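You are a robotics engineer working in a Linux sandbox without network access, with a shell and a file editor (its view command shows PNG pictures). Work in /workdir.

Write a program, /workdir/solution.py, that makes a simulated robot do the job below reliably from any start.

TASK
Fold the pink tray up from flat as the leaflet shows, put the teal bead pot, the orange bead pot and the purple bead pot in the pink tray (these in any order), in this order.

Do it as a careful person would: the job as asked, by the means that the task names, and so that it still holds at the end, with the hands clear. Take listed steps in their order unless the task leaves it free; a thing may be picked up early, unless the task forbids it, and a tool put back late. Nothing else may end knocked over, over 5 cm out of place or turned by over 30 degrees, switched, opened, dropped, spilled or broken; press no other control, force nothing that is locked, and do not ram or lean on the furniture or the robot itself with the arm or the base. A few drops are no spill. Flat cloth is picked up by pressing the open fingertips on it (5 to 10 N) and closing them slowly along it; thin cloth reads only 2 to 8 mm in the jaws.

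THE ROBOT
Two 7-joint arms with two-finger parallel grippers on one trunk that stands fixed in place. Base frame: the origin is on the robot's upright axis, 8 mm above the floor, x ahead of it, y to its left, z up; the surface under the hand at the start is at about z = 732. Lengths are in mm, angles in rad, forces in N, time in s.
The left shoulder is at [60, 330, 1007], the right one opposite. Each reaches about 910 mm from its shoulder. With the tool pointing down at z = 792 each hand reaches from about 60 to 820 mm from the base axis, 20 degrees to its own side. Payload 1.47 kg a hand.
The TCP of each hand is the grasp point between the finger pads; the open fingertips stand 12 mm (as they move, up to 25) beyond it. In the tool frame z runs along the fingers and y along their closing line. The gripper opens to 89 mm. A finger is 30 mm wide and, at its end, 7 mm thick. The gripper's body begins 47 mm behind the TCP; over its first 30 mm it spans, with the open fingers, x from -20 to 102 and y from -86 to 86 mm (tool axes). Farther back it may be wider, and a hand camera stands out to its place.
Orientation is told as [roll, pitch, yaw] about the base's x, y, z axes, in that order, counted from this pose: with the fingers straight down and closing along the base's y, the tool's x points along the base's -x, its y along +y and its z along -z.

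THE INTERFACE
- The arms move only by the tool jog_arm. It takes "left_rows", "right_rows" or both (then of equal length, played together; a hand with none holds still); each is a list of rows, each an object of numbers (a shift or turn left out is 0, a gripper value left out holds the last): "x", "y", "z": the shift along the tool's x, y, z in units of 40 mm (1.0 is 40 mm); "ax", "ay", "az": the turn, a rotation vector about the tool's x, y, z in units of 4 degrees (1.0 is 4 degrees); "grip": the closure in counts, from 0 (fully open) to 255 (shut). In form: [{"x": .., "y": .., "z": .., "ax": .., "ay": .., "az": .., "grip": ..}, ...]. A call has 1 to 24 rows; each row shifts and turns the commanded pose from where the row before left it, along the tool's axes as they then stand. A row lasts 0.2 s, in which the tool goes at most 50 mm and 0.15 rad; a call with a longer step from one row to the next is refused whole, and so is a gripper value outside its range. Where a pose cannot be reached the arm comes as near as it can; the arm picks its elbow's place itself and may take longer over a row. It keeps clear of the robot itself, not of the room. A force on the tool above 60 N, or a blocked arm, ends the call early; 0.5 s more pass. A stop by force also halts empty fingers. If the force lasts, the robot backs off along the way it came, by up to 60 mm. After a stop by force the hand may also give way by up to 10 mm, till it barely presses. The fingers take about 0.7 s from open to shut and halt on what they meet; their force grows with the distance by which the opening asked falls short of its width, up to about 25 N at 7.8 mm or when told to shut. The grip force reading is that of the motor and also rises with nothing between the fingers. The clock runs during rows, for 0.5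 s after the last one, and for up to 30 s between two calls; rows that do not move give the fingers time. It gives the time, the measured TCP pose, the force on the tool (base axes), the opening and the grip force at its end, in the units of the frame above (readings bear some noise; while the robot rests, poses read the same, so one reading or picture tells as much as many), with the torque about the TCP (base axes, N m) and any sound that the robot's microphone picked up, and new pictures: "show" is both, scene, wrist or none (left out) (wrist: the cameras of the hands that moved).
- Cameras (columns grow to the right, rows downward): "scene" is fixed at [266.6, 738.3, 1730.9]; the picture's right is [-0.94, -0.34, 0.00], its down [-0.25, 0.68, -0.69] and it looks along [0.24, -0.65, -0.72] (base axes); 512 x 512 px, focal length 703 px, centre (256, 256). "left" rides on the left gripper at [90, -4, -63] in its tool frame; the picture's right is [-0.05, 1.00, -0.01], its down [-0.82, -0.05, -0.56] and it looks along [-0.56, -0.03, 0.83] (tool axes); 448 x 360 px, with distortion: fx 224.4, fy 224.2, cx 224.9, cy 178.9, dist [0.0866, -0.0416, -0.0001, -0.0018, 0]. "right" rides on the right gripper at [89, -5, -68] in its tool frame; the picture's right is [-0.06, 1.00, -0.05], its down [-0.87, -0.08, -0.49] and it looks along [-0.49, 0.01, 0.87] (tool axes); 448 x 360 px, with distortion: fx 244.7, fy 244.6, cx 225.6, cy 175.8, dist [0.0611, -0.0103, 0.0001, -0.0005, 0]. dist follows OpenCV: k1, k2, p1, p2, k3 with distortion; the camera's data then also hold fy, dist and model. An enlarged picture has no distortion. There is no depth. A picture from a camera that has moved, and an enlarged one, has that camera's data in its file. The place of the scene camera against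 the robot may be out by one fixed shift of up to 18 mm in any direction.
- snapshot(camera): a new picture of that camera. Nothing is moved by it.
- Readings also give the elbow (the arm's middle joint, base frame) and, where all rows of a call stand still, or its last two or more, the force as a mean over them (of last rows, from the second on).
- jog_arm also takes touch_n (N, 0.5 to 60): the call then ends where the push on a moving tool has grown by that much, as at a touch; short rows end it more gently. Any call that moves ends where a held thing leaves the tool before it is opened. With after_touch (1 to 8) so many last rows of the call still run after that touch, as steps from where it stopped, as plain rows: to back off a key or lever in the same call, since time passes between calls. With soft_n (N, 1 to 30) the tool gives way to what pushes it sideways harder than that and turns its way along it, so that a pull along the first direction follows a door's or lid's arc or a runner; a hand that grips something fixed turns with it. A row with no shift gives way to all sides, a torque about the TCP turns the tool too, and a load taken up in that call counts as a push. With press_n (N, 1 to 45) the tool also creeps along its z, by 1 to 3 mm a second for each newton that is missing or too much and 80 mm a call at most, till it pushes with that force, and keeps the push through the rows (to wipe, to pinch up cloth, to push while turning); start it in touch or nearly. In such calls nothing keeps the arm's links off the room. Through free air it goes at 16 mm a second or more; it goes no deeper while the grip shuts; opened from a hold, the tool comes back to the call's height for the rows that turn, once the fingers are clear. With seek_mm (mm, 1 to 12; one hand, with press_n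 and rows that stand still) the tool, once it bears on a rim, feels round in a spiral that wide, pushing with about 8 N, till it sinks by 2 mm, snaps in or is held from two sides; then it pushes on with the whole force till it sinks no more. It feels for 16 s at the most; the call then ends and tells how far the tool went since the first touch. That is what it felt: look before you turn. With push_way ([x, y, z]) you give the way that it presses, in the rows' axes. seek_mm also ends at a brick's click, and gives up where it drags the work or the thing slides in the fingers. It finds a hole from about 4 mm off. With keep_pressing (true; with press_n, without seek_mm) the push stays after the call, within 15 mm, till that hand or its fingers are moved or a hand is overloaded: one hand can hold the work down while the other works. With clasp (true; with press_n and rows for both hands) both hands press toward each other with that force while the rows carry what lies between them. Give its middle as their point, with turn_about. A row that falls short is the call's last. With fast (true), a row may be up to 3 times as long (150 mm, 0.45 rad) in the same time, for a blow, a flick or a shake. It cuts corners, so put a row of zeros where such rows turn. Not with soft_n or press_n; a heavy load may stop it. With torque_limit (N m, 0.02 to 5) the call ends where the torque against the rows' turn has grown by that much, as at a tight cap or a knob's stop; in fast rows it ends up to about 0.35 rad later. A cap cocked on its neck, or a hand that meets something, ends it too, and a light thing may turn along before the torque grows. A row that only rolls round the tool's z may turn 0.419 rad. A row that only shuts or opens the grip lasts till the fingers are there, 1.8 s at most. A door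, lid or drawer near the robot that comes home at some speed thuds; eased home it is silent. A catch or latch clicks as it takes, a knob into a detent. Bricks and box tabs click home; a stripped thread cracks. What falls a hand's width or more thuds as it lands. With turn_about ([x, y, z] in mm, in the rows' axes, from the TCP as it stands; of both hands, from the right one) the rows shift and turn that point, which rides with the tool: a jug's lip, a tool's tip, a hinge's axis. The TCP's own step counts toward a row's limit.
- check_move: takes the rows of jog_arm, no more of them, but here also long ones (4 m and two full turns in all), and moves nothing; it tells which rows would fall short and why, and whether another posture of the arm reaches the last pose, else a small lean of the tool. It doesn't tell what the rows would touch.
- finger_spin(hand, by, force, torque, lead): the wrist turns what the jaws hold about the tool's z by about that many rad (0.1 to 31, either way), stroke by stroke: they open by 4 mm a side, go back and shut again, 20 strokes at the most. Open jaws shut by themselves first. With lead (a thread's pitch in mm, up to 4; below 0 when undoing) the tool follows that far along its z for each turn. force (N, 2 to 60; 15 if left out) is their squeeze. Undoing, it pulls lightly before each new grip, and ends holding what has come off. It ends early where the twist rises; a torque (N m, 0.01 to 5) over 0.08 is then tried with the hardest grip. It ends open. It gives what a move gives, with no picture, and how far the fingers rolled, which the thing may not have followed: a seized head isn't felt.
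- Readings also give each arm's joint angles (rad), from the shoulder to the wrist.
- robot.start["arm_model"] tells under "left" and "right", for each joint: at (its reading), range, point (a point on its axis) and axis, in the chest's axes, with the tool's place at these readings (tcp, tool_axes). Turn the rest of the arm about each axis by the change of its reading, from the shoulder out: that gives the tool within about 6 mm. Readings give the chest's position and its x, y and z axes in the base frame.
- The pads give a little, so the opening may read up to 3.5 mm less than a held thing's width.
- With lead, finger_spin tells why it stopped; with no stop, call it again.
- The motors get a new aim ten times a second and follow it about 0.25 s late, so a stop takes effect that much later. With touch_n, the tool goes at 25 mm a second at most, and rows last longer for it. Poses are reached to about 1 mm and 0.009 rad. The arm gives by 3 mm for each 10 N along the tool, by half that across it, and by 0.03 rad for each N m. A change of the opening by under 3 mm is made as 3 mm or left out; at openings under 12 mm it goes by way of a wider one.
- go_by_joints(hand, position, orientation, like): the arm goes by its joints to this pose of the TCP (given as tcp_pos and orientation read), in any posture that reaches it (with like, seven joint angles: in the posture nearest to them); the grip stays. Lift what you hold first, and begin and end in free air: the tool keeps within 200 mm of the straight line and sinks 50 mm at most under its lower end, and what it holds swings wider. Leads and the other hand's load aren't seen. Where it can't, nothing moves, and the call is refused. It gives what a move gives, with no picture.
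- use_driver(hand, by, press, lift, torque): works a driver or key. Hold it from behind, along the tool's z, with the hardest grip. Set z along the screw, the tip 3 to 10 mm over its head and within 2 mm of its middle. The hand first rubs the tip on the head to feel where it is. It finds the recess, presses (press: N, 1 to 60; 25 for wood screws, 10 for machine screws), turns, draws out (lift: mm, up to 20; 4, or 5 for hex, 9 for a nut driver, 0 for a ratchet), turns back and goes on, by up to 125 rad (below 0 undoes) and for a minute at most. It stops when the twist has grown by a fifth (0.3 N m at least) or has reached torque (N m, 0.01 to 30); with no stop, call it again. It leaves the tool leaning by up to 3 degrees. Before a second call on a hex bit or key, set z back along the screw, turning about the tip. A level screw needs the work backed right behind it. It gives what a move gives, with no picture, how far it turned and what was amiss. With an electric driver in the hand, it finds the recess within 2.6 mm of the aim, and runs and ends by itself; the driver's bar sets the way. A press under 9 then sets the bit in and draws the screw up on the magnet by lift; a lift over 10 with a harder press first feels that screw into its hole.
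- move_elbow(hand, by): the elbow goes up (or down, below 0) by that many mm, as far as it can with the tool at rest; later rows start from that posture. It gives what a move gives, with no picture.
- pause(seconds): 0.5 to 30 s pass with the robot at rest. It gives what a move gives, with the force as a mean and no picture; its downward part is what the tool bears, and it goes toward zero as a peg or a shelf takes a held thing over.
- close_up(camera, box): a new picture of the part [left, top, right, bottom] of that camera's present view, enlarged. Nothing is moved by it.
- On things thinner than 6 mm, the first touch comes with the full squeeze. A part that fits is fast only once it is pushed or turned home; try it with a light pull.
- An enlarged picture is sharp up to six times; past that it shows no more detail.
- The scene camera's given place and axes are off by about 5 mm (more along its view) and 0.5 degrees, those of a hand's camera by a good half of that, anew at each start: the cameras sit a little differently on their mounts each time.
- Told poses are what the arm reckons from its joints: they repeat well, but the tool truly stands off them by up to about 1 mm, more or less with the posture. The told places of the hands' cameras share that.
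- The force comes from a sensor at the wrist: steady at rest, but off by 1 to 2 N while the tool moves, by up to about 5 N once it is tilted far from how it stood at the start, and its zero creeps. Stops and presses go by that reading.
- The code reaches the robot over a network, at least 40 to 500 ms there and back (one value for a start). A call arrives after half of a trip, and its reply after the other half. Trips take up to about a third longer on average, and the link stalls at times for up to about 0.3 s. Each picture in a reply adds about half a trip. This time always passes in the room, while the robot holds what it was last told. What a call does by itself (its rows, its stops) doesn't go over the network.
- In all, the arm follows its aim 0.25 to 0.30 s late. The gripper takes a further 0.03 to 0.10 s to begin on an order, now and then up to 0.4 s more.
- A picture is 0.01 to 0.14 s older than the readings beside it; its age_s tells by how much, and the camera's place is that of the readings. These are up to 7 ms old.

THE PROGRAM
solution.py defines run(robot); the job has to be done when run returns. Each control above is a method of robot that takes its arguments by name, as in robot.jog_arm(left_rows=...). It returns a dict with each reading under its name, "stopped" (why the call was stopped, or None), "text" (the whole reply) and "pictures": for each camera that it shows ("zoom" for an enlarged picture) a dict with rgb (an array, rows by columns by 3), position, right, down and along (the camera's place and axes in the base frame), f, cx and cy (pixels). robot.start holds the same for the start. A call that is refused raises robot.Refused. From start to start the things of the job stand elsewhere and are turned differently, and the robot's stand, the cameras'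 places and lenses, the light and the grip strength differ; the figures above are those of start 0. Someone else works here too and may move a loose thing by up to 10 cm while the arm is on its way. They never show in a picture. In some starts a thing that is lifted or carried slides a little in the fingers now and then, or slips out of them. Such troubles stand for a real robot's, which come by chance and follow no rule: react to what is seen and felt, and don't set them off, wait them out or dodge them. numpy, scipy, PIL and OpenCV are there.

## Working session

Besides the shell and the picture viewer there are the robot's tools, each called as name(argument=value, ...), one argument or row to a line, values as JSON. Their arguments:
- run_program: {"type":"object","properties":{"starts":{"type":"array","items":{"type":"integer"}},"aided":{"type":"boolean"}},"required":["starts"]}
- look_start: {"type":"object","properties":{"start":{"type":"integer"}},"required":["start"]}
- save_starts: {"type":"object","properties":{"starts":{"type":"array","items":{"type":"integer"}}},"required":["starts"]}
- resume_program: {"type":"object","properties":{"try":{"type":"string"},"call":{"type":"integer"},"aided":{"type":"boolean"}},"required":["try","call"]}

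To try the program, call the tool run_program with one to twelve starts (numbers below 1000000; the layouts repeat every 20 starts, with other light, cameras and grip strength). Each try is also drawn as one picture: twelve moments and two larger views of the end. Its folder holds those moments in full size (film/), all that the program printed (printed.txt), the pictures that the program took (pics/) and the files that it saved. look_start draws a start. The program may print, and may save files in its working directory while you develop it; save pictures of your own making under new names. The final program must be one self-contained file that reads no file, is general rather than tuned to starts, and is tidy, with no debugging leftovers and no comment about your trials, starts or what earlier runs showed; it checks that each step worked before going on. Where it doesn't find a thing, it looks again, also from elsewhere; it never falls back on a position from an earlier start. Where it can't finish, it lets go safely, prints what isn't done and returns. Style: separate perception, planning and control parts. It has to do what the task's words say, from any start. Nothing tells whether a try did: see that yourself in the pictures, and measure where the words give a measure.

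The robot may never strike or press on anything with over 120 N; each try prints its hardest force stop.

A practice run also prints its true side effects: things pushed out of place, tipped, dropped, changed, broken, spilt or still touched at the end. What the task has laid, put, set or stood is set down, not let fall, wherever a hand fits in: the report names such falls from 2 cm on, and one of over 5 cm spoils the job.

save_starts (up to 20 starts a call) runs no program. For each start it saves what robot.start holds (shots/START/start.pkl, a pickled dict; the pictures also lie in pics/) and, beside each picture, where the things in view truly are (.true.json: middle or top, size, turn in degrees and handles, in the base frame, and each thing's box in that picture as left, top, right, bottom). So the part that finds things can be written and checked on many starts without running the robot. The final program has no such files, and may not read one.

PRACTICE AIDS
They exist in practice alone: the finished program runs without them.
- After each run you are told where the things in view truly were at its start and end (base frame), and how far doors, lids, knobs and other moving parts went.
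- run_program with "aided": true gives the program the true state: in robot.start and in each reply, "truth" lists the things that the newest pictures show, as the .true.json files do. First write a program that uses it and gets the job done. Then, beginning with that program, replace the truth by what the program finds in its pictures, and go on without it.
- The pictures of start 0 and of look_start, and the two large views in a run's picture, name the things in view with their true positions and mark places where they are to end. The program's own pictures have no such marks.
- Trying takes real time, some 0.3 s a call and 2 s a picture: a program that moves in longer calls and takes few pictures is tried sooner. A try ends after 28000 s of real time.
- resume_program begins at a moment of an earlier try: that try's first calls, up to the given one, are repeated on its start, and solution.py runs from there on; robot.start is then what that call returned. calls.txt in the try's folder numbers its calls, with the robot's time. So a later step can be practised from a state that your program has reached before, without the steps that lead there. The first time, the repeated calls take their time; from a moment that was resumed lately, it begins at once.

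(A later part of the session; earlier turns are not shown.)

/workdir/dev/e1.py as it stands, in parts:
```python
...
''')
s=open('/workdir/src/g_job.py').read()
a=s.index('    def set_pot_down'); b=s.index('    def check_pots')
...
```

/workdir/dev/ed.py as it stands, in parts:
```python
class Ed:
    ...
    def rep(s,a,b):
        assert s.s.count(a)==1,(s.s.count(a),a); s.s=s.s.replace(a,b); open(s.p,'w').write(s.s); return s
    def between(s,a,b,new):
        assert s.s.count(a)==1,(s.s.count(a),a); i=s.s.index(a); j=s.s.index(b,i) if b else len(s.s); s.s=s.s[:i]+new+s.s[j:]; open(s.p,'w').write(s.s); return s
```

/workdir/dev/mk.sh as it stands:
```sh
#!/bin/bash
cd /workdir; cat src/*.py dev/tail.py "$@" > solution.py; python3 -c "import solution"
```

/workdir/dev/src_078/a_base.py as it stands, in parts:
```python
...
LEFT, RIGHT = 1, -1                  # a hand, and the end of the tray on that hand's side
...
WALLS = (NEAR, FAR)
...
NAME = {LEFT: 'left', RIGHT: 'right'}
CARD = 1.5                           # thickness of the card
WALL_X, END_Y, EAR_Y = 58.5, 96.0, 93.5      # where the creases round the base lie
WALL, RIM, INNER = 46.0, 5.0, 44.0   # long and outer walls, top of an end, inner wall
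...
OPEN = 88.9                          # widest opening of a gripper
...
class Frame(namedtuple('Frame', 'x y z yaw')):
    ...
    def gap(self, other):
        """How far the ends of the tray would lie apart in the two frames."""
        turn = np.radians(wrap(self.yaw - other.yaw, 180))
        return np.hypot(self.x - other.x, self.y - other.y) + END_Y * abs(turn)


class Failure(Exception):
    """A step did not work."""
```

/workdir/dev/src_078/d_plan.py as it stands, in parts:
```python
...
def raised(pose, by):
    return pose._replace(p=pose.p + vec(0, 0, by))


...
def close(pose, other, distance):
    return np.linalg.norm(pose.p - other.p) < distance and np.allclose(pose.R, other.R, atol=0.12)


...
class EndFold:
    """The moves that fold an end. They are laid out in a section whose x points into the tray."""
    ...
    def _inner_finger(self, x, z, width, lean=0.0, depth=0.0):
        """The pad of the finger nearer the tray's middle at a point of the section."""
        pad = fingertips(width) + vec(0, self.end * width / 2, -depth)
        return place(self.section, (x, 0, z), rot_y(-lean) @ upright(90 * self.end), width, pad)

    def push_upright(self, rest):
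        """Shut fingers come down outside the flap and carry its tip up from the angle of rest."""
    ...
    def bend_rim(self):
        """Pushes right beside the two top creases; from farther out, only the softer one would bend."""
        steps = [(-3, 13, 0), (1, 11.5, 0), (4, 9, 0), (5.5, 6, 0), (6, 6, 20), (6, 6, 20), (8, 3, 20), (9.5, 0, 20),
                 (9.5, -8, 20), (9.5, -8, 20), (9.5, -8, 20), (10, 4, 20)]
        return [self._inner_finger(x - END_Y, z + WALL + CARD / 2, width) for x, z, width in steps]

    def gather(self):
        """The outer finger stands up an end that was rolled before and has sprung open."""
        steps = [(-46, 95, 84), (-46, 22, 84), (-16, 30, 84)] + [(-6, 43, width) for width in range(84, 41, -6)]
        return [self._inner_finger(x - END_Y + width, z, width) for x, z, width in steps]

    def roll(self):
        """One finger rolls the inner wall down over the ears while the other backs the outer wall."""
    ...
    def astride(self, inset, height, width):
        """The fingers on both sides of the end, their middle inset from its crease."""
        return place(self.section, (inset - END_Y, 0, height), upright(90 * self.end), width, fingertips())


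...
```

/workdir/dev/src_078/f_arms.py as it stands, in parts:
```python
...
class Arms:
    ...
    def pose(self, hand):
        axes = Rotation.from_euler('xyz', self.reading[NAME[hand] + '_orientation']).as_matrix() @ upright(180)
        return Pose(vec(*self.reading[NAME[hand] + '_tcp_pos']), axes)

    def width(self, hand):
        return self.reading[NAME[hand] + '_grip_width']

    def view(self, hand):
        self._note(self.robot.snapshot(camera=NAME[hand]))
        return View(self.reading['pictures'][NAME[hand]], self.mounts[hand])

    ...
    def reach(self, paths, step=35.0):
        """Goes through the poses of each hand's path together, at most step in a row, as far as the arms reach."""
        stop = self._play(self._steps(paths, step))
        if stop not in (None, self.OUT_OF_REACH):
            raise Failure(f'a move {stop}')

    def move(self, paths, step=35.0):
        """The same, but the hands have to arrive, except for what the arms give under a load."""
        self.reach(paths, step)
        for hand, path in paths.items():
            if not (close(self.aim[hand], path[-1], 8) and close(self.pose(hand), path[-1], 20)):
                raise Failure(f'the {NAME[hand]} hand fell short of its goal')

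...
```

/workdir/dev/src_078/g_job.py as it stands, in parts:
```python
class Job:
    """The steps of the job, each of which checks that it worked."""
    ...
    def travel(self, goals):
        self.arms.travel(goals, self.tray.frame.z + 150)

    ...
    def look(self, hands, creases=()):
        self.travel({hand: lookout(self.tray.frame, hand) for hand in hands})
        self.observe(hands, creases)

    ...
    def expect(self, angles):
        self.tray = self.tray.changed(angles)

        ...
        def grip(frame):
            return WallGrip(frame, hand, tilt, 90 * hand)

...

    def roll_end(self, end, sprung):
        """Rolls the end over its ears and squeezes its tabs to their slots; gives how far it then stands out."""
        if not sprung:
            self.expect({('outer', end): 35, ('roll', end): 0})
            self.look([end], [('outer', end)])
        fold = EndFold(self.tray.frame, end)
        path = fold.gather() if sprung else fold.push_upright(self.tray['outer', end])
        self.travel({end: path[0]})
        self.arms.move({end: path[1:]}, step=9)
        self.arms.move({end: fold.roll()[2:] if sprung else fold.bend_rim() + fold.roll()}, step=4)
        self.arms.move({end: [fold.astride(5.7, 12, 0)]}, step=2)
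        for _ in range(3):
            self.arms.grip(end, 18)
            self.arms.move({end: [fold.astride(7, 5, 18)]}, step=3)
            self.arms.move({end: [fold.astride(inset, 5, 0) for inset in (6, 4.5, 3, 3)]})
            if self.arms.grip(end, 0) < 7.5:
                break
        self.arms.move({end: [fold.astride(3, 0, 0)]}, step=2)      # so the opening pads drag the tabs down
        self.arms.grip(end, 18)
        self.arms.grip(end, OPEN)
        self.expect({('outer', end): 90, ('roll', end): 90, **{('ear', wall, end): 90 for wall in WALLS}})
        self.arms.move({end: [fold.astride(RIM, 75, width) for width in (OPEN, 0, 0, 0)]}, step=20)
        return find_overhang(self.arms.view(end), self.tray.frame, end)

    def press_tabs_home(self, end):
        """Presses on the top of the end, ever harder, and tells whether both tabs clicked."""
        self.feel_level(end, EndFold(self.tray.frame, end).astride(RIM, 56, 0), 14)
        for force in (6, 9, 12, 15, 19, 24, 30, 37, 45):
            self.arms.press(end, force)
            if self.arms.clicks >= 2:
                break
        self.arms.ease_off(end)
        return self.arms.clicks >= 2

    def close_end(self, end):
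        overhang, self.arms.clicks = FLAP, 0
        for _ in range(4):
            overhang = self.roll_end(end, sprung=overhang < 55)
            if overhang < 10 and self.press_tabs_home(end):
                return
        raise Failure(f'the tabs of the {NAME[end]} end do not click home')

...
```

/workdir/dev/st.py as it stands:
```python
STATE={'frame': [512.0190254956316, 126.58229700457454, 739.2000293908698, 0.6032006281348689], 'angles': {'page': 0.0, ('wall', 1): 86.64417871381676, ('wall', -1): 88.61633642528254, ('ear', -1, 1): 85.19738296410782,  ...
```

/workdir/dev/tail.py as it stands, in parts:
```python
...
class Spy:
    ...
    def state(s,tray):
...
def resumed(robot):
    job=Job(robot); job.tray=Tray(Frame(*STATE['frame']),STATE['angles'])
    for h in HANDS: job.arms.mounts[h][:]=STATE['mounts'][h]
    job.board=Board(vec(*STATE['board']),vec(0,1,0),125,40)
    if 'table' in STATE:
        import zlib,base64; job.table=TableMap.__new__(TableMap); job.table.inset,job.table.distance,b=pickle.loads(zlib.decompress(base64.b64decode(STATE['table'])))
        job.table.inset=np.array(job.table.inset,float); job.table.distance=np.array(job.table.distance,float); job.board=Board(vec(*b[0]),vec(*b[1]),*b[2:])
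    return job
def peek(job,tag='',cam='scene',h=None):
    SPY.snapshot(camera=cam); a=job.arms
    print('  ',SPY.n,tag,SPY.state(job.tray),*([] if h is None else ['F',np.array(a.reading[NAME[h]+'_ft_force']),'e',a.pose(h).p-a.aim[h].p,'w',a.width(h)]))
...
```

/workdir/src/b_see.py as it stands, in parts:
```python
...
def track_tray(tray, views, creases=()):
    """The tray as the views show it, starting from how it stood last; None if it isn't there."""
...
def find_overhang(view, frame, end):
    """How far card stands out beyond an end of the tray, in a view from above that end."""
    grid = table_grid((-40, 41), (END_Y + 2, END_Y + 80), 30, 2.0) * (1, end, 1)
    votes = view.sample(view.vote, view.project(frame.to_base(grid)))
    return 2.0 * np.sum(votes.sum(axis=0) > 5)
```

resume_program(
  try="080_start636",
  call=264,
  aided=true,
)

```text
start 636: the program ran to its end; ended at 477 s after 33 calls; force stops 0; side effects: gift tray left front ear is still touched; gift tray left back ear is still touched; gift tray right side is still touched; gift tray right inner is still touched; picture: runs/083_start636/film.png
truly, at the start (base frame, mm): pink tray middle [614.0, 21.0, 741.0], turned -115.0 degrees; bead pot middle [545.0, -324.0, 769.0], turned -20.0 degrees; pink tray inside top [618.0, 19.0, 742.0], turned -115.0 degrees; bead pot middle [523.0, -244.0, 770.0], turned 79.0 degrees; bead pot middle [531.0, -166.0, 771.0], turned -35.0 degrees; pink tray front wall middle [540.0, 55.0, 741.0], turned to 0.0 degrees (shut 90.0, open 0.0); pink tray left front ear middle [591.0, 162.0, 741.0], turned to 0.0 degrees (shut 90.0, open 0.0); pink tray right front ear middle [492.0, -54.0, 741.0], turned to 0.0 degrees (shut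 90.0, open 0.0); pot board middle [536.0, -242.0, 747.0], turned 4.0 degrees; pink tray left outer wall middle [664.0, 129.0, 741.0], turned to -0.0 degrees (shut 90.0, open 0.0); pink tray right inner wall middle [543.0, -133.0, 741.0], turned to 0.0 degrees (shut 90.0, open 0.0); pink tray left wall top middle [674.0, 152.0, 741.0], turned to 0.0 degrees (shut 90.0, open 0.0); pink tray right wall top middle [554.0, -110.0, 741.0], turned to -0.0 degrees (shut 90.0, open 0.0); pink tray right outer wall middle [564.0, -87.0, 741.0], turned to -0.0 degrees (shut 90.0, open 0.0); pink tray left inner wall middle [685.0, 174.0, 741.0], turned to 0.0 degrees (shut 90.0, open 0.0); pink tray back wall middle [688.0, -13.0, 741.0], turned to -0.0 degrees (shut 90.0, open 0.0)
truly, at the end (base frame, mm): pink tray middle [513.0, 126.0, 741.0], turned -89.0 degrees; pink tray inside top [517.0, 126.0, 742.0], turned -89.0 degrees; pink tray right wall top middle [514.0, 31.0, 787.0], turned to 96.6 degrees (shut 90.0, open 0.0); pink tray right inner wall middle [514.0, 41.0, 765.0], turned to 66.9 degrees (shut 90.0, open 0.0); pink tray right outer wall middle [514.0, 29.0, 764.0], turned to 89.0 degrees (shut 90.0, open 0.0); pink tray right front ear middle [480.0, 31.0, 764.0], turned to 89.5 degrees (shut 90.0, open 0.0); pink tray right back ear middle [548.0, 32.0, 763.0], turned to 89.5 degrees (shut 90.0, open 0.0); pink tray left back ear middle [546.0, 219.0, 763.0], turned to 90.9 degrees (shut 90.0, open 0.0); pink tray left front ear middle [478.0, 222.0, 764.0], turned to 81.5 degrees (shut 90.0, open 0.0); pink tray left outer wall middle [512.0, 244.0, 746.0], turned to 12.3 degrees (shut 90.0, open 0.0); pink tray left wall top middle [512.0, 269.0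, 752.0], turned to 1.3 degrees (shut 90.0, open 0.0); pink tray left inner wall middle [511.0, 293.0, 758.0], turned to 1.3 degrees (shut 90.0, open 0.0); pink tray front wall middle [454.0, 125.0, 764.0], turned to 87.5 degrees (shut 90.0, open 0.0); pink tray back wall middle [572.0, 126.0, 764.0], turned to 88.2 degrees (shut 90.0, open 0.0); gift tray leaflet middle [891.0, 152.0, 873.0], turned -82.0 degrees; glue bottle middle [747.0, 527.0, 828.0], turned 105.0 degrees
truly, parts that move: pink tray front wall turns from 90 (shut) to 0 (open) degrees: 0 at the start, 0 to 91.8 on the way, 87.5 at the end; pink tray left front ear turns from 90 (shut) to 0 (open) degrees: 0 at the start, 0 to 82.8 on the way, 81.5 at the end; pink tray right front ear turns from 90 (shut) to 0 (open) degrees: 0 at the start, 0 to 90.1 on the way, 89.5 at the end; pink tray left outer wall turns from 90 (shut) to 0 (open) degrees: -0 at the start, -0 to 35.2 on the way, 12.3 at the end; pink tray right inner wall turns from 90 (shut) to 0 (open) degrees: 0 at the start, 0 to 66.9 on the way, 66.9 at the end; pink tray left wall top turns from 90 (shut) to 0 (open) degrees: 0 at the start, 0 to 1.3 on the way, 1.3 at the end; pink tray right wall top turns from 90 (shut) to 0 (open) degrees: -0 at the start, -0 to 103.6 on the way, 96.6 at the end; pink tray right outer wall turns from 90 (shut) to 0 (open) degrees: -0 at the start, -0 to 90.6 on the way, 89 at the end
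```

```bash
cd /workdir && grep -v "^ *$" runs/083_start636/printed.txt | cut -c1-200
```

```text
   1 start err[ 0.  -0.4  0.6] efR90 enR90 iR5 oR91 tR8 wf87 wn88 F [ 0.4 -1.5  0.3] FL [-0.2  1.   5.3] e [-0.8 -0.7 -0.5] w 0.0 0
   3 press err[ 0.  -0.4  0.6] efR90 enR90 iR5 oR90 tR7 wf92 wn91 F [ 0.6 -1.  -0.1] FL [-2.2  2.  10.5] e [-0.7 -0.7 -0.2] w 0.0 0
   5 press err[ 0.  -0.4  0.6] efR90 enR90 iR5 oR90 tR7 wf92 wn92 F [ 0.8 -1.1 -0.3] FL [-3.7  2.5 16.2] e [-0.8 -0.8 -0.3] w 0.0 0
   7 bend err[-1.  -0.4 -0.4] efR90 enR90 iR10 oR91 tR42 wf92 wn92 F [ 0.1 -3.8  2.9] FL [-2.6  2.6 16. ] e [ 0.3 -1.7  2.2] w 0.0 0
   9 bend err[-1.  -0.4 -0.4] efR90 enR90 iR9 oR90 tR69 wf92 wn92 F [-0.4 -0.3  4.7] FL [-2.6  2.6 15.6] e [-0.2  1.8  3.4] w 20.5 20
   11 light err[-1.  -0.4 -0.4] efR90 enR90 iR9 oR90 tR71 wf92 wn88 F [-0.5 -0.4  4. ] FL [-0.4  1.1  3. ] e [-0.2  1.8  3.1] w 20.5 20
   13 bend err[-1.  -0.4 -0.4] efR90 enR90 iR6 oR90 tR104 wf90 wn88 F [-0.8  1.3  6.5] FL [-0.1  1.2  3.8] e [-0.1  3.8  4.9] w 21.2 20
   15 bend err[-1.  -0.4 -0.4] efR90 enR90 iR4 oR90 tR78 wf89 wn88 F [ 0.4 -0.7  0.4] FL [0.2 1.  4.1] e [-0.5 -0.2  0.5] w 19.6 20
   17 roll err[-1.  -0.4 -0.4] efR90 enR90 iR4 oR90 tR78 wf88 wn87 F [ 0.  -0.3  0. ] FL [-0.1  1.3  4.2] e [-0.6 -0.6 -0.4] w 42.8 43
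   19 roll err[-1.  -0.4 -0.4] efR90 enR89 iR5 oR89 tR89 wf88 wn87 F [0.4 0.  0.6] FL [-0.1  1.1  4.3] e [-0.2 -0.5 -0.1] w 42.8 44
   21 roll err[-1.  -0.4 -0.4] efR90 enR90 iR7 oR90 tR98 wf88 wn87 F [0.5 0.2 0.6] FL [-0.1  1.2  4.2] e [-0.3 -0.5  0.4] w 42.8 44
   23 roll err[-1.  -0.4 -0.4] efR89 enR89 iR18 oR88 tR102 wf88 wn87 F [ 0.1 -0.3  2.2] FL [0.  0.8 4.3] e [ 0.2 -0.8  0.8] w 35.6 36
   25 roll err[-1.  -0.4 -0.4] efR89 enR89 iR28 oR89 tR102 wf88 wn87 F [ 0.9 -0.2  1.7] FL [-0.2  1.1  4.3] e [-0.1 -0.9  0.6] w 32.9 33
   27 roll err[-1.   0.6  0.6] efR90 enR90 iR37 oR89 tR102 wf88 wn87 F [0.6 0.2 2.1] FL [-0.3  0.7  4.4] e [-0.6 -0.5  0.7] w 28.8 29
   29 roll err[-1.   0.6 -0.4] efR90 enR90 iR47 oR90 tR102 wf88 wn87 F [0.9 1.  1. ] FL [0.  0.8 4.5] e [-0.2 -0.8  0.2] w 25.3 25
   31 roll err[-1.   0.6 -0.4] efR90 enR90 iR58 oR90 tR102 wf88 wn88 F [-0.2  1.   1.1] FL [-0.2  0.7  4.3] e [-0.4 -0.4 -0.3] w 19.6 20
   33 roll err[-1.   0.6 -0.4] efR90 enR90 iR67 oR89 tR97 wf88 wn88 F [0.2 2.7 2.5] FL [-0.2 -0.1  4.4] e [-0.3  1.1  1.3] w 16.3 14
ELBOW (-334, 4)
```

```bash
cd /workdir && grep -n "^class Tray" -A95 src/b_see.py; grep -n "^def fit_tray" -A75 src/*.py | cut -d- -f3- | cut -c1-150; grep -n "^def find_overhang" -A22 src/*.py | cut -d- -f3-; grep -n "def gap" -A5 src/a_base.py; grep -n "^def close" -A4 src/*.py
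```

```text
64:class Tray:
65-    """The tray's frame and the angles of its creases (0 is flat, 90 is folded).
66-
67-    Creases are named ('wall', wall), ('ear', wall, end), ('outer', end) and ('roll', end), which
68-    stands for each of the two along the top of an end. 'page' is how far the base is turned up
69-    while the far wall lies on the table.
70-    """
71-
72-    def __init__(self, frame, angles=None):
73-        self.frame = frame
74-        self.angles = dict(angles or {})
75-
76-    def __getitem__(self, crease):
77-        return self.angles.get(crease, 0.0)
78-
79-    def changed(self, angles=None, frame=None):
80-        return Tray(frame or self.frame, {**self.angles, **(angles or {})})
81-
82-    def panels(self):
83-        """The corners of each panel's middle plane, in the base frame."""
84-        def panel(origin, u, v, corners):
85-            return origin + np.array(corners, float) @ np.array([u, v])
86-
87-        def strip(root, tip, length):
88-            return [(-root, 0), (root, 0), (tip, length), (-tip, length)]
89-
90-        across, along = vec(1, 0, 0), vec(0, 1, 0)
91-        found = {'base': panel(vec(0, -END_Y, 0), across, along, strip(WALL_X, WALL_X, 2 * END_Y))}
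92-        for wall in WALLS:
93-            angle = self['wall', wall] + (self['page'] if wall == FAR else 0)
94-            up, inward = vec(wall * cos(angle), 0, sin(angle)), vec(-wall * sin(angle), 0, cos(angle))
95-            found['wall', wall] = panel(vec(wall * WALL_X, 0, 0), along, up, strip(EAR_Y, EAR_Y, WALL))
96-            for end in HANDS:
97-                angle = self['ear', wall, end]
98-                found['ear', wall, end] = panel(
99-                    vec(wall * WALL_X, end * EAR_Y, 0), end * cos(angle) * along + sin(angle) * inward, up, EAR)
100-        for end in HANDS:
101-            origin, angle = vec(0, end * END_Y, 0), self['outer', end]
102-            for name, shape in (('outer', (59, 59, WALL)), ('rim', (56, 56, RIM)), ('inner', (56, 53.5, INNER))):
103-                way = vec(0, end * cos(angle), sin(angle))
104-                found[name, end] = panel(origin, across, way, strip(*shape))
105-                origin, angle = origin + shape[2] * way, angle + self['roll', end]
106-        spine = vec(WALL_X, 0, 0)
107-        return {name: self.frame.to_base((corners - spine) @ rot_y(self['page']).T + spine + vec(0, 0, CARD / 2))
108-                for name, corners in found.items()}
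109-
110-    def edges(self, eye):
111-        """Both ends of every edge of the faces that are turned to the eye."""
112-        starts, ends = [], []
113-        for corners in self.panels().values():
114-            normal = np.cross(corners[1] - corners[0], corners[2] - corners[1])
115-            normal *= np.sign(normal @ (eye - corners[0])) / np.linalg.norm(normal)
116-            face = corners + normal * CARD / 2
117-            starts.append(face)
118-            ends.append(np.roll(face, -1, axis=0))
119-        return np.vstack(starts), np.vstack(ends)
120-
121-    def silhouette(self, view):
122-        mask = np.zeros((view.height, view.width), np.uint8)
123-        steps = np.linspace(0, 1, 4, endpoint=False)[None, :, None]
124-        for corners in self.panels().values():
125-            outline = corners[:, None] + steps * (np.roll(corners, -1, axis=0) - corners)[:, None]
126-            cv2.fillPoly(mask, [np.round(view.project(outline.reshape(-1, 3)) * 8).astype(np.int32)], 1, shift=3)
127-        return mask
128-
129-    def _votes(self, views):
130-        return np.concatenate([view.vote[self.silhouette(view) > 0] for view in views])
131-
132-    def cover(self, views):
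133-        """The pink pixels in the silhouette, less those of other colours."""
134-        return self._votes(views).sum()
135-
136-    def agreement(self, views):
137-        """The share of the visible silhouette that is pink."""
138-        votes = self._votes(views)
139-        return (votes > 0).sum() / max((votes != 0).sum(), 500)
140-
141-
142-def search_tray(tray, views, reach, turn):
143-    """The place, on a coarse grid round the tray's, where most of its panels cover pink."""
144-    points = []
145-    for corners in tray.panels().values():
146-        middle, sides = corners.mean(axis=0), (corners + np.roll(corners, 1, axis=0)) / 2
147-        points += [middle[None], middle + 0.85 * (corners - middle), middle + 0.85 * (sides - middle)]
148-    points = tray.frame.from_base(np.vstack(points))
149-    steps = np.arange(-reach, reach + 1, 6.0)
150-    shifts = np.array([(x, y, 0) for x in steps for y in steps])
151-    best = (-np.inf, None)
152-    for yaw in tray.frame.yaw + np.arange(-turn, turn + 1, 3.0):
153-        placed = tray.frame._replace(yaw=yaw).to_base(points) + shifts[:, None]
154-        score = sum(view.sample(view.vote, view.project(placed)).sum(axis=1) for view in views)
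155-        if score.max() > best[0]:
156-            best = (score.max(), Frame(*(tray.frame.origin + shifts[score.argmax()]), wrap(yaw, 180)))
157-    return tray.changed(frame=best[1])
158-
159-
src/b_see.py:187:def fit_tray(tray, views, creases=(), height=False, mounts=()):
    """Fits the tray's place and the named creases to its outline in the views.

    The table's height and the cameras' mounts (changed in place) can be fitted along with them.
    """
    spread = np.r_[30, 30, 15 if height else 1e-3, 10, [25] * len(creases), ([2, 2, 6] + [0.3] * 3) * len(mounts)]
    prior = np.r_[tray.frame, [tray[crease] for crease in creases], np.zeros(6 * len(mounts))]
    values = np.concatenate([prior[:4 + len(creases)], *mounts])

    def build(values):
        for mount, fitted in zip(mounts, values[4 + len(creases):].reshape(-1, 6)):
            mount[:] = fitted
        return tray.changed(dict(zip(creases, values[4:])), Frame(*values[:4]))

    def misfit(values):
        model, parts = build(values), []
        for view, (edge, share, found, normal) in zip(views, matches):
            starts, ends = model.edges(view.placement()[0])
            pixel = view.project(starts[edge] + share * (ends - starts)[edge])
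            parts.append(np.sum((pixel - found) * normal, axis=1))
        return np.concatenate(parts)

    for reach in (14, 10, 7, 5, 3, 3):
        matches = [match_outline(build(values), view, reach) for view in views]
        error = misfit(values)
        slope = np.array([(misfit(values + step) - error) * 1e3 for step in np.diag(spread * 1e-3)]).T
        step = np.zeros(len(values))
        for scale in (reach, reach / 2, reach / 4):      # reweighted, so that stray matches drop out
            weight = 0.3 / (1 + ((error + slope @ step) / scale) ** 2)
            step = -np.linalg.solve(slope.T * weight @ slope + np.eye(len(values)),
                                    slope.T * weight @ error + (values - prior) / spread)
        values = values + step * spread
    return build(values)


def table_grid(x_range, y_range, z, cell):
    x, y = np.meshgrid(np.arange(*x_range, cell), np.arange(*y_range, cell), indexing='ij')
    return np.stack([x, y, np.full(x.shape, z)], -1)


def find_blank(views, table_z):
    """The flat blank, searched for all over the table; None if it isn't in the views."""
    grid = table_grid((150, 900), (-450, 650), table_z, 5.0)
    votes = sum(view.sample(view.vote, view.project(grid)) for view in views)
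    density = ndimage.gaussian_filter(votes, 10)
    x, y, _ = grid[np.unravel_index(density.argmax(), density.shape)]
    tray = search_tray(Tray(Frame(x, y, table_z, 0.0)), views, 84, 90)
    tray = fit_tray(fit_tray(tray, views, height=True), views, height=True)
    return tray if tray.agreement(views) > 0.75 else None


def search_angle(tray, views, crease):
    """The angle of a crease at which the tray covers the most pink; in doubt, the one it has."""
    def score(angle):
        return tray.changed({crease: angle}).cover(views) - 1.5 * abs(angle - tray[crease])
    return tray.changed({crease: max([tray[crease], *range(0, 91, 6)], key=score)})


def track_tray(tray, views, creases=()):
    """The tray as the views show it, starting from how it stood last; None if it isn't there."""
    def fit(guess):
        guess = fit_tray(guess, views)
        for crease in creases:
            guess = search_angle(guess, views, crease)
        return fit_tray(guess, views, creases)

    found = fit(tray)
    if found.agreement(views) < 0.96 or found.frame.gap(tray.frame) > 10:
        searched = fit(search_tray(tray, views, 120, 45))
        if searched.agreement(views) > found.agreement(views) + 0.01 and searched.cover(views) > found.cover(views):
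            found = searched
    return found if found.agreement(views) > 0.7 else None



def find_overhang(view, frame, end):
src/b_see.py:262:def find_overhang(view, frame, end):
    """How far card stands out beyond an end of the tray, in a view from above that end."""
    grid = table_grid((-40, 41), (END_Y + 2, END_Y + 80), 30, 2.0) * (1, end, 1)
    votes = view.sample(view.vote, view.project(frame.to_base(grid)))
    return 2.0 * np.sum(votes.sum(axis=0) > 5)
99:    def gap(self, other):
100-        """How far the ends of the tray would lie apart in the two frames."""
101-        turn = np.radians(wrap(self.yaw - other.yaw, 180))
102-        return np.hypot(self.x - other.x, self.y - other.y) + END_Y * abs(turn)
103-
104-
src/d_plan.py:35:def close(pose, other, distance):
src/d_plan.py-36-    return np.linalg.norm(pose.p - other.p) < distance and np.allclose(pose.R, other.R, atol=0.12)
src/d_plan.py-37-
src/d_plan.py-38-
src/d_plan.py-39-class Segment:
```

```bash
cd /workdir && cat dev/ed.py && python3 - <<'P'
import sys; sys.path.insert(0,'dev')
from ed import Ed
g=Ed('g')
s=open('src/g_job.py').read()
a=s.index("    def roll_end(self, end, sprung):"); b=s.index("    def press_tabs_home")
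s=s[:a]+'''    def follow_slide(self):
        """Tells whether the tray has slid under the left hand, which holds it only lightly, and notes where to."""
        creases = [('outer', LEFT), *[('ear', wall, LEFT) for wall in WALLS]]
        seen = track_tray(self.tray, [self.arms.view(LEFT)], creases)
        if not seen or self.tray.frame.gap(seen.frame) < 5:
            return False
        self.tray = seen
        return True

    def bend_end(self, end):
        """Stands the end's flap upright and bends its top creases."""
        self.expect({('outer', end): 35, ('roll', end): 0})
        self.look([end], [('outer', end)])
        fold = EndFold(self.tray.frame, end)
        path = fold.push_upright(self.tray['outer', end])
        self.travel({end: path[0]})
        self.arms.move({end: path[1:]}, step=9)
        self.arms.move({end: fold.bend_rim()}, step=4)
        if end == RIGHT and self.follow_slide():
            self.arms.move({end: EndFold(self.tray.frame, end).lay_over()}, step=4)

    def gather_end(self, end):
        if end == RIGHT:
            self.follow_slide()
        path = EndFold(self.tray.frame, end).gather()
        self.travel({end: path[0]})
        self.arms.move({end: path[1:]}, step=9)

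    def squeeze_end(self, fold):
        """Squeezes the rolled end at its foot, which brings its tabs over their slots."""
        end = fold.end
        self.arms.move({end: [fold.astride(5.7, 12, 0)]}, step=2)
        for _ in range(3):
            self.arms.grip(end, 18)
            self.arms.move({end: [fold.astride(7, 5, 18)]}, step=3)
            self.arms.move({end: [fold.astride(inset, 5, 0) for inset in (6, 4.5, 3, 3)]})
            if self.arms.grip(end, 0) < 7.5:
                break
        self.arms.move({end: [fold.astride(3, 0, 0)]}, step=2)      # so the opening pads drag the tabs down
        self.arms.grip(end, 18)

    def roll_end(self, end, sprung):
        """Rolls the end over its ears and squeezes it shut; gives how far it then stands out."""
        if sprung:
            self.gather_end(end)
        else:
            self.bend_end(end)
        fold = EndFold(self.tray.frame, end)
        self.arms.reach({end: fold.roll()[2:] if sprung else fold.roll()}, step=4)
        if close(self.arms.pose(end), fold.roll()[-1], 11):
            self.squeeze_end(fold)
        else:                                                       # the finger has wedged on the inner wall
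            self.arms.reach({end: [raised(self.arms.pose(end), 5)]}, step=4)
        self.arms.grip(end, OPEN)
        self.expect({('outer', end): 90, ('roll', end): 90, **{('ear', wall, end): 90 for wall in WALLS}})
        self.arms.move({end: [fold.astride(RIM, 75, width) for width in (OPEN, 0, 0, 0)]}, step=20)
        return find_overhang(self.arms.view(end), self.tray.frame, end)

'''+s[b:]
open('src/g_job.py','w').write(s)
s=open('src/d_plan.py').read()
s=s.replace('''    def gather(self):''','''    def lay_over(self):
        """Lays a half bent flap level by its outer part, which takes little force, and presses beside the creases."""
        steps = [(0, 12), (4, 36), (20, 32), (31, 20), (36, 6), (36, 0), (10, 6), (9.5, -8), (9.5, -8), (10, 4)]
        return [self._inner_finger(x - END_Y, z + WALL + CARD / 2, 20) for x, z in steps]

    def gather(self):''')
open('src/d_plan.py','w').write(s)
P
cat > dev/x18.py <<'P'
_fs=Job.follow_slide
def _follow(self):
    vs=[self.arms.view(h) for h in (LEFT,RIGHT)]
    SPY.log.append(('slide',SPY.n,tuple(self.tray.frame),self.tray.angles,[(v.picture,v.mount.copy()) for v in vs],[],dict(SPY.T)))
    print('  ',SPY.n,'SLID',SPY.state(self.tray),'FL',self.arms.reading['left_ft_force'])
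    r=_fs(self); print('   follow',r); return r
Job.follow_slide=_follow
_sq=Job.squeeze_end
def _squeeze(self,fold):
    a=self.arms; print('  ',SPY.n,'ROLLED',a.pose(fold.end).p-a.aim[fold.end].p,a.width(fold.end)); _sq(self,fold)
Job.squeeze_end=_squeeze
P
cat > dev/x19.py <<'P'
def main(robot):
    job=resumed(robot); job.look=lambda *a:job.expect({('outer',RIGHT):37.8})
    job.close_end(RIGHT); peek(job,'end','right')
P
dev/mk.sh dev/st.py dev/x18.py dev/x19.py
```

```text
class Ed:
    def __init__(s,n):
        import glob; s.p=glob.glob(f'/workdir/src/{n}_*.py')[0]; s.s=open(s.p).read()
    def rep(s,a,b):
        assert s.s.count(a)==1,(s.s.count(a),a); s.s=s.s.replace(a,b); open(s.p,'w').write(s.s); return s
    def between(s,a,b,new):
        assert s.s.count(a)==1,(s.s.count(a),a); i=s.s.index(a); j=s.s.index(b,i) if b else len(s.s); s.s=s.s[:i]+new+s.s[j:]; open(s.p,'w').write(s.s); return s
```

resume_program(
  try="080_start636",
  call=260,
  aided=true,
)

```text
start 636: the program ran to its end; ended at 496 s after 26 calls; force stops 0; side effects: gift tray left front ear is still touched; gift tray left back ear is still touched; picture: runs/084_start636/film.png
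truly, at the start (base frame, mm): pink tray middle [614.0, 21.0, 741.0], turned -115.0 degrees; bead pot middle [545.0, -324.0, 769.0], turned -20.0 degrees; pink tray inside top [618.0, 19.0, 742.0], turned -115.0 degrees; bead pot middle [523.0, -244.0, 770.0], turned 79.0 degrees; bead pot middle [531.0, -166.0, 771.0], turned -35.0 degrees; pink tray front wall middle [540.0, 55.0, 741.0], turned to 0.0 degrees (shut 90.0, open 0.0); pink tray left front ear middle [591.0, 162.0, 741.0], turned to 0.0 degrees (shut 90.0, open 0.0); pink tray right front ear middle [492.0, -54.0, 741.0], turned to 0.0 degrees (shut 90.0, open 0.0); pot board middle [536.0, -242.0, 747.0], turned 4.0 degrees; pink tray left outer wall middle [664.0, 129.0, 741.0], turned to -0.0 degrees (shut 90.0, open 0.0); pink tray right inner wall middle [543.0, -133.0, 741.0], turned to 0.0 degrees (shut 90.0, open 0.0); pink tray left wall top middle [674.0, 152.0, 741.0], turned to 0.0 degrees (shut 90.0, open 0.0); pink tray right wall top middle [554.0, -110.0, 741.0], turned to -0.0 degrees (shut 90.0, open 0.0); pink tray right outer wall middle [564.0, -87.0, 741.0], turned to -0.0 degrees (shut 90.0, open 0.0); pink tray left inner wall middle [685.0, 174.0, 741.0], turned to 0.0 degrees (shut 90.0, open 0.0); pink tray back wall middle [688.0, -13.0, 741.0], turned to -0.0 degrees (shut 90.0, open 0.0)
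truly, at the end (base frame, mm): pink tray middle [511.0, 140.0, 741.0], turned -90.0 degrees; pink tray inside top [515.0, 140.0, 742.0], turned -90.0 degrees; pink tray right wall top middle [512.0, 46.0, 787.0], turned to 89.0 degrees (shut 90.0, open 0.0); pink tray left back ear middle [545.0, 230.0, 764.0], turned to 98.7 degrees (shut 90.0, open 0.0); pink tray left front ear middle [477.0, 231.0, 763.0], turned to 96.3 degrees (shut 90.0, open 0.0); pink tray left outer wall middle [511.0, 255.0, 754.0], turned to 34.3 degrees (shut 90.0, open 0.0); pink tray left wall top middle [510.0, 276.0, 769.0], turned to 1.3 degrees (shut 90.0, open 0.0); pink tray right inner wall middle [512.0, 49.0, 765.0], turned to 90.1 degrees (shut 90.0, open 0.0); pink tray right outer wall middle [512.0, 44.0, 764.0], turned to 89.4 degrees (shut 90.0, open 0.0); pink tray right back ear middle [546.0, 47.0, 764.0], turned to 89.5 degrees (shut 90.0, open 0.0); pink tray left inner wall middle [510.0, 296.0, 783.0], turned to 1.3 degrees (shut 90.0, open 0.0); pink tray right front ear middle [478.0, 46.0, 763.0], turned to 89.5 degrees (shut 90.0, open 0.0); pink tray back wall middle [571.0, 141.0, 764.0], turned to 87.1 degrees (shut 90.0, open 0.0); pink tray front wall middle [452.0, 140.0, 764.0], turned to 88.6 degrees (shut 90.0, open 0.0); pot board middle [533.0, -241.0, 746.0], turned 6.0 degrees; gift tray leaflet middle [891.0, 152.0, 873.0], turned -82.0 degrees
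truly, parts that move: pink tray front wall turns from 90 (shut) to 0 (open) degrees: 0 at the start, 0 to 136.1 on the way, 88.6 at the end; pink tray left front ear turns from 90 (shut) to 0 (open) degrees: 0 at the start, -0.1 to 115.2 on the way, 96.3 at the end; pink tray right front ear turns from 90 (shut) to 0 (open) degrees: 0 at the start, -0.1 to 120.4 on the way, 89.5 at the end; pink tray left outer wall turns from 90 (shut) to 0 (open) degrees: -0 at the start, -0 to 38 on the way, 34.3 at the end; pink tray right inner wall turns from 90 (shut) to 0 (open) degrees: 0 at the start, 0 to 105.4 on the way, 90.1 at the end; pink tray left wall top turns from 90 (shut) to 0 (open) degrees: 0 at the start, 0 to 7.5 on the way, 1.3 at the end; pink tray right wall top turns from 90 (shut) to 0 (open) degrees: -0 at the start, -0 to 101.9 on the way, 89 at the end; pink tray right outer wall turns from 90 (shut) to 0 (open) degrees: -0 at the start, -0 to 90.6 on the way, 89.4 at the end
```

```bash
cd /workdir && grep -v "^ *$" runs/084_start636/printed.txt | cut -c1-220
```

```text
0 close_end -1
   7 SLID err[  1.  -12.4   0.6] efL102 efR90 enL96 enR90 iR4 oL34 oR91 tR39 wf87 wn88 FL [0.3, 2.2, 4.9]
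   8 see [511.1 140.2   0.1] 0.99 oL36 enL92 efL97 | err[0.1 1.2 0.1] efL102 efR90 enL96 enR90 iR4 oL34 oR91 tR39 wf87 wn88
   follow True
   11 ROLLED [2.4 2.6 6.6] 16.1
   16 grip -1 6.4 
   21 roll_end -1 0.0 err[0.1 0.2 0.1] efL106 efR90 enL98 enR90 iR97 oL34 oR89 tR82 wf87 wn89
  SOUND 23 heard: click, click
   23 feel_level -1 7.4 
   25 press_tabs_home -1 1 
   26 end err[0.1 0.2 0.1] efL99 efR90 enL96 enR90 iR90 oL34 oR89 tR89 wf87 wn89
ELBOW (-334, 4)
```

```bash
cd /workdir && cat > dev/x19.py <<'P'
def main(robot):
    job=resumed(robot); look=job.look; fs=job.follow_slide
    def once(*a): job.expect({('outer',RIGHT):37.8}); job.look=look
    def skip(): job.follow_slide=fs; return False
    job.look=once; job.follow_slide=skip
    job.close_end(RIGHT); peek(job,'end','right')
P
dev/mk.sh dev/st.py dev/x18.py dev/x19.py
```

```text
(no output)
```

resume_program(
  try="080_start636",
  call=260,
  aided=true,
)

```text
start 636: the program ran to its end; ended at 538 s after 57 calls; force stops 0; side effects: none; picture: runs/085_start636/film.png
truly, at the start (base frame, mm): pink tray middle [614.0, 21.0, 741.0], turned -115.0 degrees; bead pot middle [545.0, -324.0, 769.0], turned -20.0 degrees; pink tray inside top [618.0, 19.0, 742.0], turned -115.0 degrees; bead pot middle [523.0, -244.0, 770.0], turned 79.0 degrees; bead pot middle [531.0, -166.0, 771.0], turned -35.0 degrees; pink tray front wall middle [540.0, 55.0, 741.0], turned to 0.0 degrees (shut 90.0, open 0.0); pink tray left front ear middle [591.0, 162.0, 741.0], turned to 0.0 degrees (shut 90.0, open 0.0); pink tray right front ear middle [492.0, -54.0, 741.0], turned to 0.0 degrees (shut 90.0, open 0.0); pot board middle [536.0, -242.0, 747.0], turned 4.0 degrees; pink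 tray left outer wall middle [664.0, 129.0, 741.0], turned to -0.0 degrees (shut 90.0, open 0.0); pink tray right inner wall middle [543.0, -133.0, 741.0], turned to 0.0 degrees (shut 90.0, open 0.0); pink tray left wall top middle [674.0, 152.0, 741.0], turned to 0.0 degrees (shut 90.0, open 0.0); pink tray right wall top middle [554.0, -110.0, 741.0], turned to -0.0 degrees (shut 90.0, open 0.0); pink tray right outer wall middle [564.0, -87.0, 741.0], turned to -0.0 degrees (shut 90.0, open 0.0); pink tray left inner wall middle [685.0, 174.0, 741.0], turned to 0.0 degrees (shut 90.0, open 0.0); pink tray back wall middle [688.0, -13.0, 741.0], turned to -0.0 degrees (shut 90.0, open 0.0)
truly, at the end (base frame, mm): pink tray middle [513.0, 234.0, 741.0], turned -89.0 degrees; pink tray inside top [517.0, 234.0, 742.0], turned -89.0 degrees; pink tray right inner wall middle [516.0, 85.0, 777.0], turned to 31.7 degrees (shut 90.0, open 0.0); pink tray right wall top middle [516.0, 92.0, 754.0], turned to 33.3 degrees (shut 90.0, open 0.0); pink tray back wall middle [585.0, 235.0, 761.0], turned to 56.9 degrees (shut 90.0, open 0.0); pink tray front wall middle [444.0, 233.0, 762.0], turned to 62.2 degrees (shut 90.0, open 0.0); pink tray right outer wall middle [516.0, 115.0, 747.0], turned to 13.2 degrees (shut 90.0, open 0.0); pink tray right front ear middle [469.0, 133.0, 772.0], turned to 75.4 degrees (shut 90.0, open 0.0); pink tray right back ear middle [565.0, 135.0, 773.0], turned to 74.3 degrees (shut 90.0, open 0.0); pink tray left back ear middle [561.0, 336.0, 772.0], turned to 73.1 degrees (shut 90.0, open 0.0); pink tray left front ear middle [464.0, 334.0, 772.0], turned to 72.9 degrees (shut 90.0, open 0.0); pink tray left outer wall middle [511.0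, 350.0, 753.0], turned to 29.7 degrees (shut 90.0, open 0.0); pink tray left inner wall middle [510.0, 393.0, 778.0], turned to 1.0 degrees (shut 90.0, open 0.0); gift tray leaflet middle [891.0, 152.0, 873.0], turned -82.0 degrees; glue bottle middle [747.0, 527.0, 828.0], turned 105.0 degrees; brooch back middle [864.0, 474.0, 775.0], turned -144.0 degrees
truly, parts that move: pink tray front wall turns from 90 (shut) to 0 (open) degrees: 0 at the start, 0 to 91.8 on the way, 62.2 at the end; pink tray left front ear turns from 90 (shut) to 0 (open) degrees: 0 at the start, 0 to 106.6 on the way, 72.9 at the end; pink tray right front ear turns from 90 (shut) to 0 (open) degrees: 0 at the start, 0 to 90 on the way, 75.4 at the end; pink tray left outer wall turns from 90 (shut) to 0 (open) degrees: -0 at the start, -0 to 36.7 on the way, 29.7 at the end; pink tray right inner wall turns from 90 (shut) to 0 (open) degrees: 0 at the start, 0 to 97.5 on the way, 31.7 at the end; pink tray left wall top turns from 90 (shut) to 0 (open) degrees: 0 at the start, 0 to 1.3 on the way, 0.9 at the end; pink tray right wall top turns from 90 (shut) to 0 (open) degrees: -0 at the start, -0 to 102.5 on the way, 33.3 at the end; pink tray right outer wall turns from 90 (shut) to 0 (open) degrees: -0 at the start, -0 to 90.6 on the way, 13.2 at the end
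```

```bash
cd /workdir && grep -v "^ *$" runs/085_start636/printed.txt | cut -c1-220
```

```text
0 close_end -1
   10 roll_end -1 24.0 err[ 0.  -6.4 -0.4] efL79 efR85 enL83 enR87 iR30 oL28 oR51 tR58 wf86 wn89
   12 SLID err[ 0.  -6.4 -0.4] efL79 efR85 enL83 enR87 iR30 oL28 oR51 tR58 wf86 wn89 FL [0.0, 0.2, 5.3]
   13 see [511.7 135.4   0.8] 0.99 oL30 enL93 efL96 | err[-0.3  2.4 -0.2] efL79 efR85 enL83 enR87 iR30 oL28 oR51 tR58 wf86 wn89
   follow True
   20 roll_end -1 34.0 err[-2.3 -0.6 -0.2] efL85 efR86 enL86 enR86 iR53 oL28 oR50 tR31 wf88 wn88
   22 SLID err[-2.3 -0.6 -0.2] efL85 efR86 enL86 enR86 iR53 oL28 oR50 tR31 wf88 wn88 FL [-0.2, 0.5, 5.2]
   23 see [513.5 137.3   1. ] 0.99 oL30 enL101 efL107 | err[-0.5  1.3  0. ] efL85 efR86 enL86 enR86 iR53 oL28 oR50 tR31 wf88 wn88
   follow False
   30 roll_end -1 18.0 err[ -2.3 -12.6  -0.2] efL74 efR75 enL101 enR88 iR53 oL29 oR51 tR33 wf71 wn91
   32 SLID err[ -2.3 -12.6  -0.2] efL74 efR75 enL101 enR88 iR53 oL29 oR51 tR33 wf71 wn91 FL [0.4, 0.3, 1.6]
   33 see [515.2 149.2   1.4] 0.99 oL31 enL95 efL40 | err[1.2 1.2 0.4] efL74 efR75 enL101 enR88 iR53 oL29 oR51 tR33 wf71 wn91
   follow True
  STOP 36 stopped in row 12 (right hand): the held thing left the tool; the commanded pose is now th
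   37 ROLLED [2.1 2.1 4.6] 17.7
   42 grip -1 21.6 
   46 grip -1 2.8 
   51 roll_end -1 0.0 err[  2.2 -84.8   0.4] efL73 efR74 enL73 enR75 iR32 oL30 oR13 tR33 wf57 wn62
FAILED 53 Failure('the right hand felt nothing under it') ['main', 'g', 'close_end', 'g', 'press_tabs_home', 'g', 'feel_level']
[514.6 221.9 795.5] [ 0.1  0.3  0.1  2.2 -0.1  0.6  1.9] [517.2  57.2 802.6] [ 0.6  0.6  0.1  1.7 -0.1  0.9  0.7]
ELBOW (-336, 4)
```

```bash
cd /workdir && python3 - <<'P'
import sys; sys.path.insert(0,'dev')
from ed import Ed
g=Ed('g')
g.between("    def follow_slide(self):","    def squeeze_end",'''    def follow_slide(self, end):
        """Tells whether work on this end has slid the tray under the left hand's light hold, and notes where to."""
        if end == LEFT:
            return False
        seen = track_tray(self.tray, [self.arms.view(LEFT)], [('outer', LEFT), *[('ear', wall, LEFT) for wall in WALLS]])
        if not seen or self.tray.frame.gap(seen.frame) < 5:
            return False
        self.tray = seen
        return True

    def bend_end(self, end):
        """Stands the end's flap upright and bends its top creases."""
        self.expect({('outer', end): 35, ('roll', end): 0})
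        self.look([end], [('outer', end)])
        fold = EndFold(self.tray.frame, end)
        path = fold.push_upright(self.tray['outer', end])
        self.travel({end: path[0]})
        self.arms.move({end: path[1:]}, step=9)
        self.arms.move({end: fold.bend_rim()}, step=4)
        if self.follow_slide(end):
            self.arms.move({end: EndFold(self.tray.frame, end).lay_over()}, step=4)
        self.arms.move({end: EndFold(self.tray.frame, end).roll()[:2]}, step=4)

    def gather_end(self, end):
        self.follow_slide(end)
        path = EndFold(self.tray.frame, end).gather()
        self.travel({end: path[0]})
        self.arms.move({end: path[1:]}, step=9)

    def roll_down(self, end):
        """Rolls the inner wall down from level; a finger that wedges on it goes back and starts anew."""
        for _ in range(4):
            path = EndFold(self.tray.frame, end).roll()
            self.arms.reach({end: path[2:]}, step=4)
            if close(self.arms.pose(end), path[-1], 11):
                return
            self.arms.move({end: path[::-1]}, step=6)
            self.follow_slide(end)
            self.arms.move({end: EndFold(self.tray.frame, end).roll()[:2]}, step=4)
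        raise Failure(f'the inner wall of the {NAME[end]} end does not go down')

''')
g.rep('''    def squeeze_end(self, fold):''','''    def squeeze_end(self, end):''').rep("        end = fold.end\n","        fold = EndFold(self.tray.frame, end)\n")
g.between("        if sprung:\n            self.gather_end","        self.arms.grip(end, OPEN)",'''        if sprung:
            self.gather_end(end)
        else:
            self.bend_end(end)
        self.roll_down(end)
        self.squeeze_end(end)
''')
g.rep("        self.arms.move({end: [fold.astride(RIM, 75, width) for width in (OPEN, 0, 0, 0)]}, step=20)","        fold = EndFold(self.tray.frame, end)\n        self.arms.move({end: [fold.astride(RIM, 75, width) for width in (OPEN, 0, 0, 0)]}, step=20)")
P
cat > dev/x18.py <<'P'
_fs=Job.follow_slide
def _follow(self,end):
    if end==LEFT: return False
    vs=[self.arms.view(h) for h in (LEFT,RIGHT)]
    SPY.log.append(('slide',SPY.n,tuple(self.tray.frame),self.tray.angles,[(v.picture,v.mount.copy()) for v in vs],[],dict(SPY.T)))
    print('  ',SPY.n,'SLID',SPY.state(self.tray),'FL',self.arms.reading['left_ft_force'])
    r=_fs(self,end); print('   follow',r); return r
Job.follow_slide=_follow
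_sq=Job.squeeze_end
def _squeeze(self,end):
    a=self.arms; print('  ',SPY.n,'ROLLED',a.pose(end).p-a.aim[end].p,a.width(end)); _sq(self,end)
Job.squeeze_end=_squeeze
P
dev/mk.sh dev/st.py dev/x18.py dev/x19.py
```

```text
(no output)
```

resume_program(
  try="080_start636",
  call=260,
  aided=true,
)

```text
start 636: the program ran to its end; ended at 460 s after 9 calls; force stops 0; side effects: gift tray left front ear is still touched; gift tray left back ear is still touched; gift tray right inner is still touched; picture: runs/086_start636/film.png
truly, at the start (base frame, mm): pink tray middle [614.0, 21.0, 741.0], turned -115.0 degrees; bead pot middle [545.0, -324.0, 769.0], turned -20.0 degrees; pink tray inside top [618.0, 19.0, 742.0], turned -115.0 degrees; bead pot middle [523.0, -244.0, 770.0], turned 79.0 degrees; bead pot middle [531.0, -166.0, 771.0], turned -35.0 degrees; pink tray front wall middle [540.0, 55.0, 741.0], turned to 0.0 degrees (shut 90.0, open 0.0); pink tray left front ear middle [591.0, 162.0, 741.0], turned to 0.0 degrees (shut 90.0, open 0.0); pink tray right front ear middle [492.0, -54.0, 741.0], turned to 0.0 degrees (shut 90.0, open 0.0); pot board middle [536.0, -242.0, 747.0], turned 4.0 degrees; pink tray left outer wall middle [664.0, 129.0, 741.0], turned to -0.0 degrees (shut 90.0, open 0.0); pink tray right inner wall middle [543.0, -133.0, 741.0], turned to 0.0 degrees (shut 90.0, open 0.0); pink tray left wall top middle [674.0, 152.0, 741.0], turned to 0.0 degrees (shut 90.0, open 0.0); pink tray right wall top middle [554.0, -110.0, 741.0], turned to -0.0 degrees (shut 90.0, open 0.0); pink tray right outer wall middle [564.0, -87.0, 741.0], turned to -0.0 degrees (shut 90.0, open 0.0); pink tray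 left inner wall middle [685.0, 174.0, 741.0], turned to 0.0 degrees (shut 90.0, open 0.0); pink tray back wall middle [688.0, -13.0, 741.0], turned to -0.0 degrees (shut 90.0, open 0.0)
truly, at the end (base frame, mm): pink tray middle [511.0, 137.0, 741.0], turned -90.0 degrees; pink tray inside top [515.0, 137.0, 742.0], turned -90.0 degrees; pink tray right wall top middle [511.0, 44.0, 789.0], turned to 39.4 degrees (shut 90.0, open 0.0); pink tray right inner wall middle [511.0, 61.0, 807.0], turned to 4.3 degrees (shut 90.0, open 0.0); pink tray left back ear middle [546.0, 227.0, 764.0], turned to 98.3 degrees (shut 90.0, open 0.0); pink tray right outer wall middle [511.0, 42.0, 764.0], turned to 90.6 degrees (shut 90.0, open 0.0); pink tray left front ear middle [477.0, 230.0, 764.0], turned to 91.8 degrees (shut 90.0, open 0.0); pink tray left outer wall middle [511.0, 252.0, 754.0], turned to 34.6 degrees (shut 90.0, open 0.0); pink tray left wall top middle [511.0, 273.0, 769.0], turned to 1.2 degrees (shut 90.0, open 0.0); pink tray right back ear middle [546.0, 44.0, 764.0], turned to 90.1 degrees (shut 90.0, open 0.0); pink tray right front ear middle [477.0, 44.0, 764.0], turned to 90.1 degrees (shut 90.0, open 0.0); pink tray left inner wall middle [511.0, 293.0, 784.0], turned to 1.3 degrees (shut 90.0, open 0.0); pink tray back wall middle [571.0, 137.0, 764.0], turned to 86.5 degrees (shut 90.0, open 0.0); pink tray front wall middle [452.0, 137.0, 764.0], turned to 87.7 degrees (shut 90.0, open 0.0); pot board middle [533.0, -241.0, 746.0], turned 6.0 degrees; gift tray leaflet middle [891.0, 152.0, 873.0], turned -82.0 degrees
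truly, parts that move: pink tray front wall turns from 90 (shut) to 0 (open) degrees: 0 at the start, 0 to 87.7 on the way, 87.7 at the end; pink tray left front ear turns from 90 (shut) to 0 (open) degrees: 0 at the start, 0 to 91.8 on the way, 91.8 at the end; pink tray right front ear turns from 90 (shut) to 0 (open) degrees: 0 at the start, 0 to 90.1 on the way, 90.1 at the end; pink tray left outer wall turns from 90 (shut) to 0 (open) degrees: -0 at the start, -0 to 36.7 on the way, 34.6 at the end; pink tray right inner wall turns from 90 (shut) to 0 (open) degrees: 0 at the start, 0 to 5.6 on the way, 4.3 at the end; pink tray left wall top turns from 90 (shut) to 0 (open) degrees: 0 at the start, 0 to 1.3 on the way, 1.2 at the end; pink tray right wall top turns from 90 (shut) to 0 (open) degrees: -0 at the start, -0 to 39.4 on the way, 39.4 at the end; pink tray right outer wall turns from 90 (shut) to 0 (open) degrees: -0 at the start, -0 to 90.6 on the way, 90.6 at the end
```

```bash
cd /workdir && grep -v "^ *$" runs/086_start636/printed.txt | cut -c1-220
```

```text
0 close_end -1
FAILED 5 TypeError('main.<locals>.skip() takes 0 positional arguments but 1 was given') ['main', 'g', 'close_end', 'g', 'roll_end', 'bend_end']
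[515.5 222.3 798.7] [ 0.1  0.3  0.1  2.2 -0.1  0.6  1.9] [513.6  29.3 815.8] [ 0.6  0.5  0.1  1.8 -0.1  0.8  0.7]
ELBOW (-336, 4)
```

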